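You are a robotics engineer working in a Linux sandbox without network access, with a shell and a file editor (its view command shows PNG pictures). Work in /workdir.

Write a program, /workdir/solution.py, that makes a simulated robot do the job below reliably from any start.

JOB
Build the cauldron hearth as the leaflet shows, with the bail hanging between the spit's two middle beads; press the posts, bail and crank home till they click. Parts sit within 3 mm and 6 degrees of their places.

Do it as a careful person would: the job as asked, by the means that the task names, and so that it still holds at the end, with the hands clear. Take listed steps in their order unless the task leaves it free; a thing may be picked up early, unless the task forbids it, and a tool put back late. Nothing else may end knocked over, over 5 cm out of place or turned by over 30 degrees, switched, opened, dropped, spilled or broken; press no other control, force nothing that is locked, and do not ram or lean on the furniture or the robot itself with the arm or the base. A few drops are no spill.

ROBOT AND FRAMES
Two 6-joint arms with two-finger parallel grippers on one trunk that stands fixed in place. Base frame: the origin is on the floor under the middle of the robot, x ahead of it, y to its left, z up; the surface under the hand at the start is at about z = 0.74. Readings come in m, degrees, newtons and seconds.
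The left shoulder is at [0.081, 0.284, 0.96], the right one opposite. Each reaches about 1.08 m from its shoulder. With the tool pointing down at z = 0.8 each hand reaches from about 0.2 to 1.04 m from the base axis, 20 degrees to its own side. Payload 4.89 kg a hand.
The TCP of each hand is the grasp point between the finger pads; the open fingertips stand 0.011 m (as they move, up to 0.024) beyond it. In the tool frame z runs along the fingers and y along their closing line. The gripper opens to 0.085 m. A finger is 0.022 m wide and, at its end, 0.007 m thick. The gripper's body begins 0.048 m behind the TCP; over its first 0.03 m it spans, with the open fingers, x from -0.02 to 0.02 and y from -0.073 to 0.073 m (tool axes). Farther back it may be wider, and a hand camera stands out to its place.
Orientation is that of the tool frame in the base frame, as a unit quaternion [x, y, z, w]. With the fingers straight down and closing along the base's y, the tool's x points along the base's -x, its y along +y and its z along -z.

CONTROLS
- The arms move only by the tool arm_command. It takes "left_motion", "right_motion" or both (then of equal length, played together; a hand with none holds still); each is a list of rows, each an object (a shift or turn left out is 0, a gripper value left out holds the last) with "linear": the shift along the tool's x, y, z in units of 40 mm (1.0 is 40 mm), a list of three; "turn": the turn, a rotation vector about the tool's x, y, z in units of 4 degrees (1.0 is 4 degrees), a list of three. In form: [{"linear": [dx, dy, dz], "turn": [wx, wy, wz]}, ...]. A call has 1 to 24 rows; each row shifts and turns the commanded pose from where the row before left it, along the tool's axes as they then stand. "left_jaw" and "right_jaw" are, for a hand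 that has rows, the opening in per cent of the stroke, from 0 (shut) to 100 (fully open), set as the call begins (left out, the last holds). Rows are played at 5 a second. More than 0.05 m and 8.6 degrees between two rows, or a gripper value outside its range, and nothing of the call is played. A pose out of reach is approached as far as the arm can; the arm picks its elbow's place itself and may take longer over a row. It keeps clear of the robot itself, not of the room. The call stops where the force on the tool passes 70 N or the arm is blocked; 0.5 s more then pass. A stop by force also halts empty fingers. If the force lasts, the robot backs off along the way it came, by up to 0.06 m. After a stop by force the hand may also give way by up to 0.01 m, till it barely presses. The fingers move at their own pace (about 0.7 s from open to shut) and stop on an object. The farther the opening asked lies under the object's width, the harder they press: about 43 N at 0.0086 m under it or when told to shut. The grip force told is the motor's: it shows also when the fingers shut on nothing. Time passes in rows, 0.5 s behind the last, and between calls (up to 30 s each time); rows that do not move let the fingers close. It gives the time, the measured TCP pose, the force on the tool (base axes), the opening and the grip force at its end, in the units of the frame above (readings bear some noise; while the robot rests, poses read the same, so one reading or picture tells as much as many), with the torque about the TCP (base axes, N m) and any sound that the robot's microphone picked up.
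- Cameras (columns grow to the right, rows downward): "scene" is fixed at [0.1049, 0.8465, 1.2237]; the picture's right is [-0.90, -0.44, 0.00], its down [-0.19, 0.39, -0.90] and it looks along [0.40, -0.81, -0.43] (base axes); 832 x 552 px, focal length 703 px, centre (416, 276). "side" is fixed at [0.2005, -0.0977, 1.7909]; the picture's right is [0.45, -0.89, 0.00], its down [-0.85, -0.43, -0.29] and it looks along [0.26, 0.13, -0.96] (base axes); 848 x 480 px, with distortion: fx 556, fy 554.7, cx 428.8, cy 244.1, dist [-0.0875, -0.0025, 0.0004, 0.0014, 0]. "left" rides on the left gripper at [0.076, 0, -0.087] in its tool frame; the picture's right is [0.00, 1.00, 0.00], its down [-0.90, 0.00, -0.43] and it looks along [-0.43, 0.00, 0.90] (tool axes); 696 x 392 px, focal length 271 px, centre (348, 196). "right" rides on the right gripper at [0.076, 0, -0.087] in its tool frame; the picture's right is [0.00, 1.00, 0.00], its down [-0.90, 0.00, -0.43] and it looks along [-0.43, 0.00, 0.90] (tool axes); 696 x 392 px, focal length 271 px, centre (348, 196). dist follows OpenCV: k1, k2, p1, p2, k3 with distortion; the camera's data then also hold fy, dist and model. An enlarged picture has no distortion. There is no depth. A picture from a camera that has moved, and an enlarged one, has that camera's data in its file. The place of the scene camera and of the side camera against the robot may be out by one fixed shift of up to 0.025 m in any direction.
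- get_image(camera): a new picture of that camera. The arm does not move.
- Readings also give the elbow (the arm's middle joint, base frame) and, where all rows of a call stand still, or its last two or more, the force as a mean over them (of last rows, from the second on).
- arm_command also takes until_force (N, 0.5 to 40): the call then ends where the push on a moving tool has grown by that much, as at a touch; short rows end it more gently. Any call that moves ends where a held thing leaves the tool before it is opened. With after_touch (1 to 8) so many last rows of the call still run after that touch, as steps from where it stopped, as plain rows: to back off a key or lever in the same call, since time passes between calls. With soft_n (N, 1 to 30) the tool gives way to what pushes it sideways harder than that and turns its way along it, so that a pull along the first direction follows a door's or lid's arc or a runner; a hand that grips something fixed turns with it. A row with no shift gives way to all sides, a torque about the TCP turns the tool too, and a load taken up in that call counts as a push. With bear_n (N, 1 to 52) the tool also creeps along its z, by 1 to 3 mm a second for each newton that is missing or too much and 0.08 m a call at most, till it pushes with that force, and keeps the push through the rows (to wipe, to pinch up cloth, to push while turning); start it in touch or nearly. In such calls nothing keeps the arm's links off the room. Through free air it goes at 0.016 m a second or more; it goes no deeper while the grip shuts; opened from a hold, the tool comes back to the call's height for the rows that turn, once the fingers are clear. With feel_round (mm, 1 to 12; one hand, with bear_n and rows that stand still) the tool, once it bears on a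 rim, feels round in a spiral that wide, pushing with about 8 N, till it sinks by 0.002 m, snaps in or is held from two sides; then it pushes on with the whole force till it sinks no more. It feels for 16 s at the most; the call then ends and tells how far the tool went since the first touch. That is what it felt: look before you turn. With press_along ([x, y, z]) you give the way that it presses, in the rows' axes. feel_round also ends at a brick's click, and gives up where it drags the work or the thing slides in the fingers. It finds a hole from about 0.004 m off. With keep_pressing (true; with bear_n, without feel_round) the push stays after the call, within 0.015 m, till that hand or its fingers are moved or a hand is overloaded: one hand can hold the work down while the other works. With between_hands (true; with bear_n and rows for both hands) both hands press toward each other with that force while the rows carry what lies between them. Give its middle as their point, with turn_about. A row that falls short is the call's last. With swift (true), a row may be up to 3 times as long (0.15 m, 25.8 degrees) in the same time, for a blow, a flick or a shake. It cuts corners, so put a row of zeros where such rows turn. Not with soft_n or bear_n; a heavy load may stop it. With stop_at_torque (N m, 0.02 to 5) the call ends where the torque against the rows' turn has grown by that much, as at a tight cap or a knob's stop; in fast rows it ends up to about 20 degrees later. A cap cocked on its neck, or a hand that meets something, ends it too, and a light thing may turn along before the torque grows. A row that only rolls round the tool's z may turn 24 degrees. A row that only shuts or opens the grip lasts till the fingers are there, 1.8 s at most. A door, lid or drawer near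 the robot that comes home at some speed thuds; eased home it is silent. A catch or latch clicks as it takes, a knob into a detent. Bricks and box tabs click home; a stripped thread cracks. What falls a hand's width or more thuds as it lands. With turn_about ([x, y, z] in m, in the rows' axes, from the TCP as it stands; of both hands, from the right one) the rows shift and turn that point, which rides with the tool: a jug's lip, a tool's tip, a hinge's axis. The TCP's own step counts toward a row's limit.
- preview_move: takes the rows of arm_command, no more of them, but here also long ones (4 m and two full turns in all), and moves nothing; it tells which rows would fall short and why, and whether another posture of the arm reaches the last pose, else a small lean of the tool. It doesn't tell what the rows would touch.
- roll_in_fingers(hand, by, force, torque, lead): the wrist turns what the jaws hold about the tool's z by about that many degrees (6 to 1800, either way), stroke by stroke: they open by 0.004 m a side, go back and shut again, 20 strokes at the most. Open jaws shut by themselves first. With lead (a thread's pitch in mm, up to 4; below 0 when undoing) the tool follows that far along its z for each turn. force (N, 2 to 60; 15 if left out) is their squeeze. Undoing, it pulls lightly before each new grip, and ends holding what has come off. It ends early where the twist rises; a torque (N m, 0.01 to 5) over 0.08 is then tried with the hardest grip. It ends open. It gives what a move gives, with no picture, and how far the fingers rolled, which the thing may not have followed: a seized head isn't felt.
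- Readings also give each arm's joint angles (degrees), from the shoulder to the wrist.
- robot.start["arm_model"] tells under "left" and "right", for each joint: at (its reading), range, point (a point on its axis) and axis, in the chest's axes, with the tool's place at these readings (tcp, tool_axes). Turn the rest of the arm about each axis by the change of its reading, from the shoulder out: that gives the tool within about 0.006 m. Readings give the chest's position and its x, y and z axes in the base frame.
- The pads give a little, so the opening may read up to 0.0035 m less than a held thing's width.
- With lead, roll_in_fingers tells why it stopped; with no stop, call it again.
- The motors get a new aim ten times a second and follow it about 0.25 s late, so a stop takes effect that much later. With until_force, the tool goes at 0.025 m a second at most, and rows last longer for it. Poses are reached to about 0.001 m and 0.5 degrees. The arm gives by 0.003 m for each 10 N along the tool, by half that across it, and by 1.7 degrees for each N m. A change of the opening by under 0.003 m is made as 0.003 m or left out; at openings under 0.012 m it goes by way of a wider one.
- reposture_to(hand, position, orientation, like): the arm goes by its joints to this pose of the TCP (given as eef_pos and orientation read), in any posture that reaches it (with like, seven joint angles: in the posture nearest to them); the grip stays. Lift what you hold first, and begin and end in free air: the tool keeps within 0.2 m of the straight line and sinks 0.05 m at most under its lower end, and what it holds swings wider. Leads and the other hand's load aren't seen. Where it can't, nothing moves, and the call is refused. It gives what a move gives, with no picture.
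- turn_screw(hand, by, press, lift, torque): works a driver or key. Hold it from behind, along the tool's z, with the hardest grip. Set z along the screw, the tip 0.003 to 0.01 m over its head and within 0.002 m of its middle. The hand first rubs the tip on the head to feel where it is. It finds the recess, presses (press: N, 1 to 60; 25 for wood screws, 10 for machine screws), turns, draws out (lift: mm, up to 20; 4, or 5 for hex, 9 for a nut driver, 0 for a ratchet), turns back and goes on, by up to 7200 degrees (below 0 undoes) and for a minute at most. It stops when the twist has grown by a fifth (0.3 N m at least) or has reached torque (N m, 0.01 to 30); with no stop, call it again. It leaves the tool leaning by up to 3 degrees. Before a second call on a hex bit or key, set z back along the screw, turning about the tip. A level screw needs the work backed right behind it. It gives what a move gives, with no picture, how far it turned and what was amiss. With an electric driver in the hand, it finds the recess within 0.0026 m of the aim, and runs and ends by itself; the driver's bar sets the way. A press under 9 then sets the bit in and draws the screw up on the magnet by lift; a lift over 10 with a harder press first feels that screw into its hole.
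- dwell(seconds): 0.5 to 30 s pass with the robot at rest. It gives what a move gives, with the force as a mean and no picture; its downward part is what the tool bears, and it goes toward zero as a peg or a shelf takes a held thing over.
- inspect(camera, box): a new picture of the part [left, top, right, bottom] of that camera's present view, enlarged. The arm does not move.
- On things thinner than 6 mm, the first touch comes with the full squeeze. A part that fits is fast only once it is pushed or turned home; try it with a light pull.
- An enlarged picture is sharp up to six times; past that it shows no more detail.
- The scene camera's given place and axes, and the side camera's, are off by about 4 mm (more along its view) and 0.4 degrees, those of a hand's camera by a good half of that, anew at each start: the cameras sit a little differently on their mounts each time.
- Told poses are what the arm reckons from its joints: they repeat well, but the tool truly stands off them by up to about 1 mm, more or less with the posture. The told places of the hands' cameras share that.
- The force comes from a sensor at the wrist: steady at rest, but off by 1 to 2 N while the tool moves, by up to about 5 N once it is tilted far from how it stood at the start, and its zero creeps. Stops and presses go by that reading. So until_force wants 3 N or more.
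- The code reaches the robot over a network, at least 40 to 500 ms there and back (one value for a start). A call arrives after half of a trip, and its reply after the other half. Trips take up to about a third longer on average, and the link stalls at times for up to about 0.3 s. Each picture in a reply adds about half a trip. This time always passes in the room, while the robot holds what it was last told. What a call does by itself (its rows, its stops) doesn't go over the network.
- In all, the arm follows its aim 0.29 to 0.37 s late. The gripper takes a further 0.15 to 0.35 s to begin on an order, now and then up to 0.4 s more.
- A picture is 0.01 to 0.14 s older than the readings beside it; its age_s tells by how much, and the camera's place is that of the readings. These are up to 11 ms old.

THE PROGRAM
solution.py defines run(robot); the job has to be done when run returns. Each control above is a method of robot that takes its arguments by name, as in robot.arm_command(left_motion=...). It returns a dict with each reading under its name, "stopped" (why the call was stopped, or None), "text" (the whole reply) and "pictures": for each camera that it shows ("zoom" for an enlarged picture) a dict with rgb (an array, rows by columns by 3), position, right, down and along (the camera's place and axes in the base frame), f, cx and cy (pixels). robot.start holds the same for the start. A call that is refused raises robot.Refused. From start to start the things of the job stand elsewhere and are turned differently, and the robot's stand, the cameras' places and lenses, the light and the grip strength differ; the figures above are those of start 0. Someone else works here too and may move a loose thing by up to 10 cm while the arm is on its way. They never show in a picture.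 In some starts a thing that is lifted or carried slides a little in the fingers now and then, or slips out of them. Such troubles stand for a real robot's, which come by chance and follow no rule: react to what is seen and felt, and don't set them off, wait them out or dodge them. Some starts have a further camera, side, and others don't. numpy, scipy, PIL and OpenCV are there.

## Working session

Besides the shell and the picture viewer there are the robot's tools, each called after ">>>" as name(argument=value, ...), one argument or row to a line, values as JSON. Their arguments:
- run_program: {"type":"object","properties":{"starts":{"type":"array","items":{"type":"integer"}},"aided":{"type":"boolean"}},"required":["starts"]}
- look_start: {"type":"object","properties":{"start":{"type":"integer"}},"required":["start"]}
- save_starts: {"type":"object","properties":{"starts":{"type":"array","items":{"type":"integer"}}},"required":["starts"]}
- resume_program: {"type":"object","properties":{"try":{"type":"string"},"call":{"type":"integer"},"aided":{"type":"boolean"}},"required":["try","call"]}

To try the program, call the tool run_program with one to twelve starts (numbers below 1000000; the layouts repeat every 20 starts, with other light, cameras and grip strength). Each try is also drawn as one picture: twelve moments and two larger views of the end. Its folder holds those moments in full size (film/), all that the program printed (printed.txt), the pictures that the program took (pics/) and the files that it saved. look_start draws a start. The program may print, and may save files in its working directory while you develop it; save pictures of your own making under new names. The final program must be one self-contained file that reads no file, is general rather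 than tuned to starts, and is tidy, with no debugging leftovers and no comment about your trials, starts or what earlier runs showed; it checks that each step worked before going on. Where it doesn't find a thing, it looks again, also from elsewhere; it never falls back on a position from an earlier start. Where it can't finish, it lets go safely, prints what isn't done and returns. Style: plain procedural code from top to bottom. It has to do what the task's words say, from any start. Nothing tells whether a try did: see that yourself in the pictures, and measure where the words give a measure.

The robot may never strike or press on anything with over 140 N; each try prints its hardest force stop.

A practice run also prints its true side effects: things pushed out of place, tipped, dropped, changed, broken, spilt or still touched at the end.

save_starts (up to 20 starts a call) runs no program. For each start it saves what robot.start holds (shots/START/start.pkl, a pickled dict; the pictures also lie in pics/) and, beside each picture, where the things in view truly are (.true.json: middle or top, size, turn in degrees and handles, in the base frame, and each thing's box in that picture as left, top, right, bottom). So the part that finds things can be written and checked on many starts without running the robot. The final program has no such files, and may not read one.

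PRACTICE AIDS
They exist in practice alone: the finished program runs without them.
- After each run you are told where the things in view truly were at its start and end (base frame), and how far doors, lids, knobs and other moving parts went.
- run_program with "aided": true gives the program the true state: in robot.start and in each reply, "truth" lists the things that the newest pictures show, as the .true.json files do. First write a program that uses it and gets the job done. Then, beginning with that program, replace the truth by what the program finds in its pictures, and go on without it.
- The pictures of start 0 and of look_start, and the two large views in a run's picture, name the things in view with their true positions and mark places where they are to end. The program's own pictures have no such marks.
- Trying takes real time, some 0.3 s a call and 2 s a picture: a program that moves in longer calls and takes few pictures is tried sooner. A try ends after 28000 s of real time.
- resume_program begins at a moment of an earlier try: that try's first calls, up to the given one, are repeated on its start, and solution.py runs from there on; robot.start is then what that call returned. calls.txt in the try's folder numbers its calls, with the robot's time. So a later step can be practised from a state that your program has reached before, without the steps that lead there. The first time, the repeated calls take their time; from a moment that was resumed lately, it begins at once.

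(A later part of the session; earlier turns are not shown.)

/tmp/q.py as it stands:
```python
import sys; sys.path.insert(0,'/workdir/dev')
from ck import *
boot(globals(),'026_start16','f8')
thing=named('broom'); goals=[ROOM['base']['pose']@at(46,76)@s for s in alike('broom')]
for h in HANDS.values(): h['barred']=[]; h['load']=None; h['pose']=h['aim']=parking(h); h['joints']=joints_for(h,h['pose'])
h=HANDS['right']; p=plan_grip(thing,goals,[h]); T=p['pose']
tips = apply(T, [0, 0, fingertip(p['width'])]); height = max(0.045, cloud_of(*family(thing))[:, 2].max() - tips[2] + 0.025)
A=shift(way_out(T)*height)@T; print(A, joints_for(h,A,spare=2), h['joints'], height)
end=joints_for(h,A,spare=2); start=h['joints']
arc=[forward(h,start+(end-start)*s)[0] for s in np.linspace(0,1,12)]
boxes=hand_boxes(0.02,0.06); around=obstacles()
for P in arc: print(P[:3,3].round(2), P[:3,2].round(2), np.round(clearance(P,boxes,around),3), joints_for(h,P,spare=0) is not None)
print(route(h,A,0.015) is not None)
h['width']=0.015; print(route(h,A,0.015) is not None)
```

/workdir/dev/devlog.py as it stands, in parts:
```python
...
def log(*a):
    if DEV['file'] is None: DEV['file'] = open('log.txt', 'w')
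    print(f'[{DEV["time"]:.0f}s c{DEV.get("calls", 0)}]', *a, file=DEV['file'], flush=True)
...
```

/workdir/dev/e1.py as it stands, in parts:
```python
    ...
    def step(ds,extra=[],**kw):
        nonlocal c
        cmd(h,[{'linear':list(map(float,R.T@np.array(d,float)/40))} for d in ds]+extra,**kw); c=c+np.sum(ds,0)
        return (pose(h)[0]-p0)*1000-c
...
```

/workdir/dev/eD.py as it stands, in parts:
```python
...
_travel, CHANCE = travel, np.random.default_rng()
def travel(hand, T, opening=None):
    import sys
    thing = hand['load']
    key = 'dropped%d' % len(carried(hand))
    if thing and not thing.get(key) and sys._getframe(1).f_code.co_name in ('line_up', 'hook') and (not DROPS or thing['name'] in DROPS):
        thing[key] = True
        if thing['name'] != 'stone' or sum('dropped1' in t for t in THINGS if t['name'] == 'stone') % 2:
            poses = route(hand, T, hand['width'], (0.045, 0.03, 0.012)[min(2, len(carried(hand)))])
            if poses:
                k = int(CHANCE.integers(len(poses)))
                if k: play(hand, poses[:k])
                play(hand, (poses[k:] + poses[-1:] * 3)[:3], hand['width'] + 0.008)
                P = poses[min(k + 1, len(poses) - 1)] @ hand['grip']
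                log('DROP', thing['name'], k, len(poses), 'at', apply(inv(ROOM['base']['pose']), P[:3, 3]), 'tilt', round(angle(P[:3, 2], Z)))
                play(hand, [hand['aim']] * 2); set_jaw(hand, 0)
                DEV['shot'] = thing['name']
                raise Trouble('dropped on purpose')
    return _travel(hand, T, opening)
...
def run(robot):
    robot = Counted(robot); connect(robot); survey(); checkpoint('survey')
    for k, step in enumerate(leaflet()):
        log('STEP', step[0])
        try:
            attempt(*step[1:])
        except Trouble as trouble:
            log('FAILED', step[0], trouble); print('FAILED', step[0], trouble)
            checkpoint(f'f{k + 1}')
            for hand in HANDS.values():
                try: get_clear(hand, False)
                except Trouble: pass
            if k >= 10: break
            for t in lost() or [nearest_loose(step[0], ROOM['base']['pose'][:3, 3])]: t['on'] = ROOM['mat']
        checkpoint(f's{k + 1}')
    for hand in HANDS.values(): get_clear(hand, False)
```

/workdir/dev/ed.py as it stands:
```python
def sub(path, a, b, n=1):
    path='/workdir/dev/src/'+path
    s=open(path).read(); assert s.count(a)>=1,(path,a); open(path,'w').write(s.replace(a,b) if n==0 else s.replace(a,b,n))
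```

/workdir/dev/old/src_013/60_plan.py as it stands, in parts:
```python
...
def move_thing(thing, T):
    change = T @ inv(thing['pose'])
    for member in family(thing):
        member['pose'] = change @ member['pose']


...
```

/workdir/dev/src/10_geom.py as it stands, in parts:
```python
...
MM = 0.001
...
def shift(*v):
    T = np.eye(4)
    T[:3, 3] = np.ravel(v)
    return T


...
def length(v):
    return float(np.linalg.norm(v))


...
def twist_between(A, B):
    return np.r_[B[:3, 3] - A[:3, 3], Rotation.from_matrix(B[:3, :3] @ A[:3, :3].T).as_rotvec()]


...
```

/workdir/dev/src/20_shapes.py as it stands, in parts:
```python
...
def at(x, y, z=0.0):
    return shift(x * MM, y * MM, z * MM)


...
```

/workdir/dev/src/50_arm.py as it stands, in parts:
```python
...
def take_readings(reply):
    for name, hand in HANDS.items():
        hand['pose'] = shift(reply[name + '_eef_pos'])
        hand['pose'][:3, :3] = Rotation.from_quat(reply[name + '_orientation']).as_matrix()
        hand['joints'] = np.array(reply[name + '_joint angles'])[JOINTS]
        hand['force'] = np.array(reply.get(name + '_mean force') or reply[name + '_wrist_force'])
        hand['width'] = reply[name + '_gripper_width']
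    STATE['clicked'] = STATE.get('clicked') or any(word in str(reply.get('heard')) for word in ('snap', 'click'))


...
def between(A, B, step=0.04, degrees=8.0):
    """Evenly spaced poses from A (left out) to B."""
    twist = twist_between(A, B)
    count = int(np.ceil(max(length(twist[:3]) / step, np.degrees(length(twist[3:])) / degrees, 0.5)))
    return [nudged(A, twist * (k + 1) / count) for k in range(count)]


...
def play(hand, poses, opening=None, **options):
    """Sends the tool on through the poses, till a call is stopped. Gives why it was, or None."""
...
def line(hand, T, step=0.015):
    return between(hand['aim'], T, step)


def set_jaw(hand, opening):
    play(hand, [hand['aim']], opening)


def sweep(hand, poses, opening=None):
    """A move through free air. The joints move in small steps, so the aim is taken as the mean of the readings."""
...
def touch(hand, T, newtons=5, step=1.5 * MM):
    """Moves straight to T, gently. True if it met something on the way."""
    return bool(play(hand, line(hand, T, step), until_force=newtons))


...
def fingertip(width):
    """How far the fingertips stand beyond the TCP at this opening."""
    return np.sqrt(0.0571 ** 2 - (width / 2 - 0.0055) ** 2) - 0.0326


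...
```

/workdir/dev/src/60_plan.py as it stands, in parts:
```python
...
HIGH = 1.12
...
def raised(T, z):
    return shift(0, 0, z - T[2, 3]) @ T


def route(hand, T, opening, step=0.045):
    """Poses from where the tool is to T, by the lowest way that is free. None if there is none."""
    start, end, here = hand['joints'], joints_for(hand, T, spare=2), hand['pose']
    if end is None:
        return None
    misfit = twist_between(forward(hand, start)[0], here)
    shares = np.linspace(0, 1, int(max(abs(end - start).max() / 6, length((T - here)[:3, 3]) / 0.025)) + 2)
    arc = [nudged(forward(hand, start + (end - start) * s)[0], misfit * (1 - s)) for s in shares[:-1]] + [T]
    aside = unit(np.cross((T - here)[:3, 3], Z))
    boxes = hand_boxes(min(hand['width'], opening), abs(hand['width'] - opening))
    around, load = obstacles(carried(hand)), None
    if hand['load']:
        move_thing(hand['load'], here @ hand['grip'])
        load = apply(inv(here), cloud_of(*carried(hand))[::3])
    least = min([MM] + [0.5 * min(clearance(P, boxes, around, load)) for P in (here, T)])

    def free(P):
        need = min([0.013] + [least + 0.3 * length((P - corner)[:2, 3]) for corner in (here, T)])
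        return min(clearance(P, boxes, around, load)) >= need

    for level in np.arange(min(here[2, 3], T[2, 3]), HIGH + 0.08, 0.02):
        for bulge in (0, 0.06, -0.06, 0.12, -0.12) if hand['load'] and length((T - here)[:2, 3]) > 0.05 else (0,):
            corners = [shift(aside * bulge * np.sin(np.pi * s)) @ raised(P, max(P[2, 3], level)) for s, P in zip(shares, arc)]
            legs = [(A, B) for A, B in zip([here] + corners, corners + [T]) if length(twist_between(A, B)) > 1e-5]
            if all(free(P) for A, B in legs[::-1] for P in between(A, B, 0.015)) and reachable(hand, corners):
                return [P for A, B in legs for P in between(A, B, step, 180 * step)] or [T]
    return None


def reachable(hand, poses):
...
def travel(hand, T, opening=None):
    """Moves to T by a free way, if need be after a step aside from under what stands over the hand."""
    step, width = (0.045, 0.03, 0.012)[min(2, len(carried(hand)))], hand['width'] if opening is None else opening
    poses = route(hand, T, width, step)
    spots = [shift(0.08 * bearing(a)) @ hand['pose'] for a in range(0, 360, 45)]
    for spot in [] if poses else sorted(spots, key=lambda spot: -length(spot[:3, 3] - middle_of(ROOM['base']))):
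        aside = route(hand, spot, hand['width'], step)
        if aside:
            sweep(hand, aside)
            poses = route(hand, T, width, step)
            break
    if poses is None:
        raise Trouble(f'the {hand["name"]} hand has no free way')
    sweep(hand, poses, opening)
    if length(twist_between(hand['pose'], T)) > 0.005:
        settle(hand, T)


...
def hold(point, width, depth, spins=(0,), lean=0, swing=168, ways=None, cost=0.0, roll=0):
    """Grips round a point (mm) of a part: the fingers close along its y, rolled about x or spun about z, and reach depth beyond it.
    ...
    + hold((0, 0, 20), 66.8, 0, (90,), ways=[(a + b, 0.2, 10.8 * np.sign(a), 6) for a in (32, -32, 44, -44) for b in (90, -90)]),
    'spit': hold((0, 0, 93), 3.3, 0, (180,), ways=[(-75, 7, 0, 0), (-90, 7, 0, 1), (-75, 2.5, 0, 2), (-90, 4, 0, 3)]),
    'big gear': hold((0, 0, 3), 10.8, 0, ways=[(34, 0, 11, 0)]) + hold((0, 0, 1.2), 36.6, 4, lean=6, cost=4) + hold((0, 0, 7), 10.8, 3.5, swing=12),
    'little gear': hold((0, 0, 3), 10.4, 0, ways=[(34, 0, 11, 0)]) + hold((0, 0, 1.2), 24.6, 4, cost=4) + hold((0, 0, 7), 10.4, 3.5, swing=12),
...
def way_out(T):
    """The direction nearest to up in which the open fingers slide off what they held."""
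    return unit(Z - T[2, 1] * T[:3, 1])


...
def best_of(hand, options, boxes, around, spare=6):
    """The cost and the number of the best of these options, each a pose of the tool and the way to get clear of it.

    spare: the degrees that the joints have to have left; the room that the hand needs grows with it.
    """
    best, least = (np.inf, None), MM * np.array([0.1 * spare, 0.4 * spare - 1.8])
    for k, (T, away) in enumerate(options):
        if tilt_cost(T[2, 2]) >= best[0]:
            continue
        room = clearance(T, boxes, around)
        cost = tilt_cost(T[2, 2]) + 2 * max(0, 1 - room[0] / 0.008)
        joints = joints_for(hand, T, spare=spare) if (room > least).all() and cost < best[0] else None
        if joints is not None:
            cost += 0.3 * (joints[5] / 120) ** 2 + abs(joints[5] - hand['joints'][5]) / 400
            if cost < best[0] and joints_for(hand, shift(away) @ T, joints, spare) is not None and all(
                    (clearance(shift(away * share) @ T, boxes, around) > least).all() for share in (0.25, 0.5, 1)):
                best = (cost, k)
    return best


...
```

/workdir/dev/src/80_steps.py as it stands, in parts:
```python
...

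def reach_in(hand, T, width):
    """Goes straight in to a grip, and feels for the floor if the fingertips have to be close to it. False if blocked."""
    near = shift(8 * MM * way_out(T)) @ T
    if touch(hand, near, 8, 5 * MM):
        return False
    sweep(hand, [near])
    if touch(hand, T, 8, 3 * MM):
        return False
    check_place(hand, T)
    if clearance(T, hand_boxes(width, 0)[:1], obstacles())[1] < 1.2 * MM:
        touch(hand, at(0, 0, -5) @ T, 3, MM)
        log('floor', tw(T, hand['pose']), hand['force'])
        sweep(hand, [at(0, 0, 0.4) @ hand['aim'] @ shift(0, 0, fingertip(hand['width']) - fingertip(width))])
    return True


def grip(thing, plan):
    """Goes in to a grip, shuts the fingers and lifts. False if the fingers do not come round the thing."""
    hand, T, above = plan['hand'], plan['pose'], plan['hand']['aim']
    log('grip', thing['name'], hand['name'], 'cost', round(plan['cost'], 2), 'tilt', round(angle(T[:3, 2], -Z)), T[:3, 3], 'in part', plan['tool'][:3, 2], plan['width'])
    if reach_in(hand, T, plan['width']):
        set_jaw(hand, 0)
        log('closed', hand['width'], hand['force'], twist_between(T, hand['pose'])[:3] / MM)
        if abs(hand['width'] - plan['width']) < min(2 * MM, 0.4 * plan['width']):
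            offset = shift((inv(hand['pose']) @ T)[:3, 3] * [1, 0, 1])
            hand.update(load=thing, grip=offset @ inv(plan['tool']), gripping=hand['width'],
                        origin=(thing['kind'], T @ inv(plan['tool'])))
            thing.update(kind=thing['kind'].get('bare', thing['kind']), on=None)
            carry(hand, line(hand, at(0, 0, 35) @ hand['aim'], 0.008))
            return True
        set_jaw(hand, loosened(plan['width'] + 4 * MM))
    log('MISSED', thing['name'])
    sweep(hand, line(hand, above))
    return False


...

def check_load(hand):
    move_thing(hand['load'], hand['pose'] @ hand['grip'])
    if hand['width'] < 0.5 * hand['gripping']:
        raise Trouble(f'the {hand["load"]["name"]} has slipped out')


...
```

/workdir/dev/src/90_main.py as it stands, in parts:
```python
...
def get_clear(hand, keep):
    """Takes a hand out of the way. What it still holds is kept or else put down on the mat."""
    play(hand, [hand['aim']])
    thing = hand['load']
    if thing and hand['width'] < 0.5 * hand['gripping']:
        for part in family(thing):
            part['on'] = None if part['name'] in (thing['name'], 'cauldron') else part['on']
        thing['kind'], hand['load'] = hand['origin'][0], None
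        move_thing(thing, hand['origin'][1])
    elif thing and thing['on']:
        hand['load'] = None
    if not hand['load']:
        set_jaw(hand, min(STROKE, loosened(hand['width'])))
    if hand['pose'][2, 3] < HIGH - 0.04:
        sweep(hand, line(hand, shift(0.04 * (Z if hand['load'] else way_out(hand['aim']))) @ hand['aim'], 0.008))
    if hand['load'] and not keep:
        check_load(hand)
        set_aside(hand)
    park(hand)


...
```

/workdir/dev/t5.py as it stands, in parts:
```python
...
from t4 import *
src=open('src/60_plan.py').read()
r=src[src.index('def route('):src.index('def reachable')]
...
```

```bash
cd /workdir/dev; sed -i "s/p=plan_grip(thing,goals,\[h\])/GRIPS['broom']=hold((0, 0, 62), 4.8, 12) + hold((0, 0, 55), 4.8, 3, cost=1); p=plan_for(thing,goals,list(HANDS.values())); h=p['hand']; print(h['name'],p['cost'])/" /tmp/q.py; python3 /tmp/q.py
```

```text
right 10.60964961587999
[[ 0.959  0.282  0.016  0.534]
 [ 0.281 -0.96   0.005  0.355]
 [ 0.017  0.    -1.     0.82 ]
 [ 0.     0.     0.     1.   ]] [  50.218   72.086   22.325   95.241   90.551 -146.129] [-27.463   9.448  83.045  92.505  90.003 -27.455] 0.045
[ 0.62 -0.56  1.12] [ 0. -0. -1.] [0.03  0.355] True
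[ 0.67 -0.5   1.11] [ 0. -0. -1.] [0.03  0.345] True
[ 0.72 -0.44  1.1 ] [ 0. -0. -1.] [0.03  0.331] True
[ 0.75 -0.36  1.08] [ 0. -0. -1.] [0.03  0.313] True
[ 0.78 -0.28  1.06] [ 0.01 -0.   -1.  ] [0.03  0.291] True
[ 0.79 -0.19  1.03] [ 0.01 -0.   -1.  ] [0.03 0.26] True
[ 0.79 -0.09  1.  ] [ 0.01 -0.   -1.  ] [0.021 0.231] True
[0.77 0.01 0.97] [ 0.01 -0.   -1.  ] [0.    0.199] True
[0.73 0.1  0.94] [ 0.01 -0.   -1.  ] [0.    0.165] True
[0.68 0.2  0.9 ] [ 0.01  0.   -1.  ] [0.    0.128] True
[0.61 0.28 0.86] [ 0.02  0.   -1.  ] [0.    0.089] True
[0.53 0.35 0.82] [ 0.02  0.   -1.  ] [0.002 0.049] True
False
False
```

```bash
cd /workdir/runs; for f in 02[2-5]_start*/log.txt; do grep -a -B4 "TROUBLE.*\(left the tool\|slipped\)" $f | grep -a "grip \|TROUBLE\|measure" | cut -c1-230 | sed "s|^|${f%/*} |; s/the commanded pose is now the measured one//; s/stopped: stopped//; s/cost.*//"; done | cut -c1-220
```

```text
022_start0 [514s c312] grip pumpkin left 
022_start0 [524s c318]    STOP stopped in row 5 (left hand): the held thing left the tool; 
022_start0 [524s c318] TROUBLE the left hand was  in row 5 (left hand): the held thing left the tool;  ['    ~~~~~^^^^^^^^^^^^^^^^^^^^^^', '  File "solution.py", line 865, in sweep', 
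022_start13 [998s c610] grip little gear right 
022_start13 [1014s c617]    STOP stopped in row 7 (right hand): the held thing left the tool; 
022_start13 [1014s c617] TROUBLE the right hand was  in row 7 (right hand): the held thing left the tool;  ['    ~~~~~^^^^^^^^^^^^^^^^^^^^^^', '  File "solution.py", line 865, in sweep
022_start14 [987s c577] grip spit left 
022_start14 [995s c582]    STOP stopped in row 6 (left hand): the held thing left the tool; 
022_start14 [995s c582] TROUBLE the left hand was  in row 6 (left hand): the held thing left the tool;  ['    ~~~~~^^^^^^^^^^^^^', '  File "solution.py", line 865, in sweep', '    rais
022_start14 [1383s c783]    STOP heard: thud / stopped in row 12 (left hand): the held thing left the tool; 
022_start14 [1383s c783] TROUBLE the left hand was  in row 12 (left hand): the held thing left the tool;  ['    ~~~~~^^^^^^^^^^^^^^^^^^^^^^', '  File "solution.py", line 865, in sweep'
025_start0 [403s c225] grip headstone left 
025_start0 [415s c231]    STOP heard: thud / stopped in row 11 (left hand): the held thing left the tool; 
025_start0 [415s c231] TROUBLE the left hand was  in row 11 (left hand): the held thing left the tool;  ['attempt', 'fit_in', 'insert', 'line_up', 'travel', 'sweep']
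025_start10 [798s c466] grip spit left 
025_start10 [806s c471]    STOP stopped in row 7 (left hand): the held thing left the tool; 
025_start10 [806s c471] TROUBLE the left hand was  in row 7 (left hand): the held thing left the tool;  ['attempt', 'hang', 'take', 'grip', 'carry', 'sweep']
025_start10 [1007s c575] grip big gear right 
025_start10 [1022s c582]    STOP stopped in row 1 (right hand): the held thing left the tool; 
025_start10 [1022s c582] TROUBLE the right hand was  in row 1 (right hand): the held thing left the tool;  ['attempt', 'slide_on', 'start_on', 'line_up', 'travel', 'sweep']
025_start14 [889s c511] grip spit left 
025_start14 [897s c516]    STOP stopped in row 7 (left hand): the held thing left the tool; 
025_start14 [897s c516] TROUBLE the left hand was  in row 7 (left hand): the held thing left the tool;  ['attempt', 'hang', 'take', 'grip', 'carry', 'sweep']
```

```bash
cd /workdir/dev; python3 - <<'E'
from ed import sub
sub('60_plan.py',"""    for level in np.arange(min(here[2, 3], T[2, 3]), HIGH + 0.08, 0.02):
        for bulge in (0, 0.06, -0.06, 0.12, -0.12) if hand['load'] and length((T - here)[:2, 3]) > 0.05 else (0,):
            corners = [shift(aside * bulge * np.sin(np.pi * s)) @ raised(P, max(P[2, 3], level)) for s, P in zip(shares, arc)]
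            legs = [(A, B) for A, B in zip([here] + corners, corners + [T]) if length(twist_between(A, B)) > 1e-5]
            if all(free(P) for A, B in legs[::-1] for P in between(A, B, 0.015)) and reachable(hand, corners):
                return [P for A, B in legs for P in between(A, B, step, 180 * step)] or [T]
    return None
""","""    bulges = (0, 0.06, -0.06, 0.12, -0.12) if length((T - here)[:2, 3]) > 0.05 else (0,)
    ways = [(level, bulge) for level in np.arange(min(here[2, 3], T[2, 3]), HIGH + 0.08, 0.02) for bulge in bulges]
    for level, bulge in sorted(ways, key=lambda way: way[0] + abs(way[1]) * (0.15 if hand['load'] else 5)):
        corners = [shift(aside * bulge * min(1, 1.4 * np.sin(np.pi * s))) @ raised(P, max(P[2, 3], level)) for s, P in zip(shares, arc)]
        legs = [(A, B) for A, B in zip([here] + corners, corners + [T]) if length(twist_between(A, B)) > 1e-5]
        if all(free(P) for A, B in legs[::-1] for P in between(A, B, 0.015)) and reachable(hand, corners):
            return [P for A, B in legs for P in between(A, B, step, 180 * step)] or [T]
    return None
""")
sub('60_plan.py',"""    if poses is None:
        raise""","""    if poses is None:
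        hand['barred'] += [] if hand['load'] else [T]
        raise""")
sub('50_arm.py',"""        hand['width'] = reply[name + '_gripper_width']
""","""        hand['width'], hand['squeeze'] = reply[name + '_gripper_width'], reply[name + '_gripper_force']
""")
sub('80_steps.py','''def reach_in(hand, T, width):
    """Goes straight in to a grip, and feels for the floor if the fingertips have to be close to it. False if blocked."""
    near = shift(8 * MM * way_out(T)) @ T
    if touch(hand, near, 8, 5 * MM):
        return False
    sweep(hand, [near])
''','''def reach_in(hand, T, width, pinch):
    """Goes straight in to a grip, and feels for the floor if the fingertips have to be close to it. False if blocked.

    pinch: the fingers come in nearly shut and stay on the floor, for a wire that lies flat.
    """
    near = shift(8 * MM * way_out(T)) @ T
    if touch(hand, near, 8, 5 * MM):
        return False
    sweep(hand, [near], width + 3.5 * MM if pinch else None)
''')
sub('80_steps.py',"[1] < 1.2 * MM:","[1] < 1.4 * MM:")
sub('80_steps.py',"""        sweep(hand, [at(0, 0, 0.4) @ hand['aim'] @ shift(0, 0, fingertip(hand['width']) - fingertip(width))])
""","""        if not pinch:
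            sweep(hand, [at(0, 0, 0.4) @ hand['aim'] @ shift(0, 0, fingertip(hand['width']) - fingertip(width))])
""")
sub('80_steps.py',"""    if reach_in(hand, T, plan['width']):
        set_jaw(hand, 0)
""","""    pinch = thing['name'] == 'bail' and plan['width'] > 0.01
    if reach_in(hand, T, plan['width'], pinch):
        set_jaw(hand, plan['width'] - 3 * MM if pinch else 0)
""")
sub('80_steps.py',"if abs(hand['width'] - plan['width']) < min(2 * MM, 0.4 * plan['width']):","if abs(hand['width'] - plan['width']) < min(2 * MM + MM * pinch, 0.4 * plan['width']) and hand['squeeze'] > 3:")
sub('80_steps.py',"log('closed', hand['width'],","log('closed', hand['width'], hand['squeeze'],")
sub('80_steps.py',"""def check_load(hand):
    move_thing(hand['load'], hand['pose'] @ hand['grip'])
    if hand['width'] < 0.5 * hand['gripping']:
""","""def slipped(hand):
    return hand['width'] < 0.5 * hand['gripping'] or hand['squeeze'] < 3


def check_load(hand):
    move_thing(hand['load'], hand['pose'] @ hand['grip'])
    if slipped(hand):
""")
sub('90_main.py',"if thing and hand['width'] < 0.5 * hand['gripping']:","if thing and slipped(hand):")
E
export OMP_NUM_THREADS=1 OPENBLAS_NUM_THREADS=1; time python3 /tmp/q.py | tail -2; grep -a "closed\|squeeze\|grip force" ../runs/029*/log.txt | cut -c1-200 | head -5
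```

```text
False
False
[2430s c1252] closed (0, 0, 12) 66.8 2 90 -> 0.0669 (0.1, 17.6) [-2.62 -0.73 10.63] [ 0.5  0.3 -1.2 -0.2 -0.1 -0.1]
[2452s c1272] closed (0, 0, 12) 66.8 2 90 -> 0.0669 (0.1, 10.9) [-3.87 -0.58 17.14] [ 0.6 -0.3 -1.6 -0.1 -0.1 -0.1]
[2475s c1292] closed (-32, 0, 12) 2.8 1.2 90 -> 0.0 (0.1, 33.3) [-2.42 -0.69 13.63] [ 1.3  0.7 -0.   0.1 -0.1 -0.1]
[2500s c1312] closed (0, 0, 12) 66.8 2 60 -> 0.0669 (0.0, 20.8) [-1.82  0.53  6.11] [ 0.3  0.2 -1.1  0.3 -0.1  0.2]
[2526s c1334] closed (0, 0, 12) 66.8 2 60 -> 0.0669 (0.0, 18.0) [-0.47  2.38 12.34] [ 0.3  0.6 -1.2  0.2 -0.1 -0.3]
real	0m35.644s
user	0m35.435s
sys	0m0.046s
```

```bash
cd /workdir/dev; grep -a -B3 -A4 "1383s c783. TROUBLE" ../runs/022_start14/log.txt | cut -c1-170; python3 - <<'E'
from ed import sub
sub('60_plan.py',"""            cost += 0.3 * (joints[5] / 120) ** 2 + abs(joints[5] - hand['joints'][5]) / 400
""","""            cost += 0.3 * (joints[5] / 120) ** 2 + abs(joints[5] - hand['joints'][5]) / 400 + max(0, 36 - joints[2]) / 3
""")
sub('60_plan.py',"""(-90, 4, 0, 3)]),""","""(-90, 4, 0, 3)])
    + [grip for z in (93, 78, 35, -35, -75) for grip in hold((0, 0, z), 3.3, 3, cost=5 + 2 * (z != 93))],""")
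s=open('eD.py').read()
s=s.replace("""play(hand, [hand['aim']] * 2); set_jaw(hand, 0)
""","""play(hand, [hand['aim']] * 2); play(hand, line(hand, at(0, 0, 150 if thing['name'] in ('post', 'broom') else 70) @ hand['aim'], 0.03)); set_jaw(hand, 0)
""")
s=s.replace("k = int(CHANCE.integers(len(poses)))","k = int(CHANCE.integers(len(poses)))")
s=s.replace("if k >= 10: break","if k >= 10 and step[0] not in ('big gear', 'little gear'): break")
open('eD.py','w').write(s)
E
cat t4.py | head -30; ls /tmp/w*.pkl; cat mks
```

```text
[1366s c782] refit crank 0.75 0.7 moved [-0.295 -0.072  0.004] tilt 90.0 1
[1366s c782] refit little gear 0.77 0.75 moved [ 0.05  -0.11  -0.017] tilt 0.0 1
[1383s c783]    STOP heard: thud / stopped in row 12 (left hand): the held thing left the tool; the commanded pose is now the measured one
[1383s c783] TROUBLE the left hand was stopped: stopped in row 12 (left hand): the held thing left the tool; the commanded pose is now the measured one ['    ~~~~~^^^^^^^
from util import *
load_src(globals()); import time
def log(*a): pass
class R: pass
def world(s):
    r=R(); r.start=pickle.load(open(f'/workdir/shots/{s}/start.pkl','rb')); connect(r)
    w=pickle.load(open(f'/tmp/w{s}.pkl','rb')); ROOM.clear()
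    for k,v in w['room'].items(): ROOM[k]=dict(name=k,kind=KINDS[k],pose=v,on=None) if k in KINDS else v
    THINGS[:]=[dict(name=name, kind=KINDS[name], pose=None, on=None) for name in KIT for _ in range(KIT[name])]
    for t,T in zip(THINGS,w['poses']): t['pose']=T
if __name__=='__main__':
  for s in map(int,sys.argv[1:]):
    world(s); base=ROOM['base']; out=[]
    for step in leaflet():
        hands=list(HANDS.values())
        if step[1] is fit_in:
            name,host,goal=step[2:5]; thing=nearest_loose(name,(host['pose']@goal)[:3,3]); goals=[host['pose']@goal@sp for sp in alike(name)]
        elif step[1] is hang: thing,host,goals=named('spit'),base,[base['pose']@AXLE]
        else:
            thing,host=named(step[0]),named('spit'); hands=[HANDS['right']]
            goals=[host['pose']@at(0,0,step[3])@turn(Z,180+a) for a in (range(-45,46,15) if len(step)>4 else range(0,360,15))]
        t0=time.time()
        try:
            p=plan_for(thing,goals,hands); r=f"{p['hand']['name'][0]}{p['cost']:.1f}"+('' if p['goals'] is goals else '*DETOUR')
        except Trouble: r='*NOGRIP'
        if '*' in r: r+=str((np.round(thing['pose'][2,:3],2),np.round(apply(inv(ROOM['mat']['pose']),middle_of(thing))*1e3)))
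        out.append(thing['name'][:3]+':'+r+(f'({time.time()-t0:.0f}s)' if time.time()-t0>5 else ''))
        thing['kind']=thing['kind'].get('bare',thing['kind']); move_thing(thing,goals[0]); thing['on']=host
        if step[1] is hang: move_thing(named('cauldron'),base['pose']@at(0,0,42.5))
    print(s,' '.join(out),flush=True)
/tmp/w0.pkl
/tmp/w1.pkl
/tmp/w2.pkl
/tmp/w3.pkl
/tmp/w4.pkl
/tmp/w5.pkl
/tmp/w6.pkl
/tmp/w7.pkl
/tmp/w8.pkl
/tmp/w9.pkl
/tmp/world0.pkl
/tmp/world1.pkl
/tmp/world2.pkl
/tmp/world3.pkl
/tmp/world4.pkl
/tmp/world5.pkl
/tmp/world6.pkl
/tmp/world7.pkl
/tmp/world8.pkl
/tmp/world9.pkl
#!/bin/bash
# mks RUN TAG FIRST [LAST]: resume build that does the steps FIRST..LAST
cd /workdir/dev; echo "FIRST, LAST = $3, ${4:-None}" > /tmp/fl.py; ./mkr $1 $2 "/tmp/fl.py eR.py"
```

```bash
cd /workdir/dev; export OMP_NUM_THREADS=1 OPENBLAS_NUM_THREADS=1; python3 t4.py 0 1 2 > /tmp/o1 2>&1 & python3 t4.py 3 4 5 > /tmp/o2 2>&1; wait; cat /tmp/o1 /tmp/o2 | cut -c1-330; ./mk; cp -r src old/src_030
```

```text
0 lig:l1.5 sto:l0.1 sto:l0.4 sto:l0.1 sto:l0.6 sto:l1.5 hea:l0.6 bro:l0.3 pum:l1.0*DETOUR(array([ 0.51, -0.  ,  0.86]), array([-266.,  200.,   10.]))(7s) pum:l1.1 pos:l0.1 pos:r0.0 plu:r1.6 bai:r0.4 spi:l1.3 big:r1.0*DETOUR(array([0.24, 0.  , 0.97]), array([-265., -258.,    3.])) lit:r1.2*DETOUR(array([0.35, 0.05, 0.94]), array(
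1 lig:l1.4 sto:l0.1 sto:l1.7 sto:l0.1 sto:l3.5 sto:l1.4 hea:l0.6 bro:l0.4 pum:l1.0 pum:l1.0 pos:l0.1 pos:r0.0 plu:r1.5 bai:r0.4 spi:l1.4 big:r5.1 lit:r5.1 cra:r2.9
2 lig:l1.3 sto:l0.1 sto:l0.4 sto:l1.8*DETOUR(array([ 0.4 , -0.03,  0.92]), array([-266.,  237.,    3.]))(7s) sto:l0.8 sto:l0.8 hea:l0.6 bro:l0.3 pum:l0.1 pum:l1.0 pos:l0.1 pos:r0.1 plu:r1.5 bai:r0.4 spi:l1.3 big:r0.1*DETOUR(array([0.19, 0.01, 0.98]), array([-271., -112.,    3.])) lit:r5.4 cra:r2.7
3 lig:l1.3 sto:l1.0 sto:l1.0 sto:l0.1 sto:l0.5 sto:l0.7*DETOUR(array([ 0.17, -0.4 ,  0.9 ]), array([ 55., 364.,   7.]))(7s) hea:l0.5 bro:l0.2 pum:l0.1 pum:l0.7*DETOUR(array([ 0.2 , -0.38,  0.9 ]), array([ -5., 365.,  14.]))(8s) pos:l0.1 pos:r0.0 plu:r1.6 bai:r0.7 spi:r1.7 big:r0.2*DETOUR(array([0.03, 0.25, 0.97]), array([-124., 
4 lig:l1.3 sto:l0.1 sto:l0.3 sto:l0.1 sto:l0.6 sto:l0.7*DETOUR(array([-0.22, -0.38,  0.9 ]), array([ 69., 366.,   6.]))(7s) hea:l0.5 bro:l0.1 pum:l0.6 pum:l0.2 pos:l0.2 pos:r0.1 plu:r1.5 bai:r0.4 spi:l1.3 big:r5.1 lit:r5.2 cra:r5.0
5 lig:l1.3 sto:l0.9 sto:l0.3 sto:l0.1 sto:l0.6 sto:l0.7 hea:l0.5 bro:l0.2 pum:l0.2 pum:l0.9 pos:l0.2 pos:r0.1 plu:r1.6 bai:r0.4 spi:l1.3 big:r5.1 lit:r5.2 cra:r2.6
2108 ../solution.py
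```

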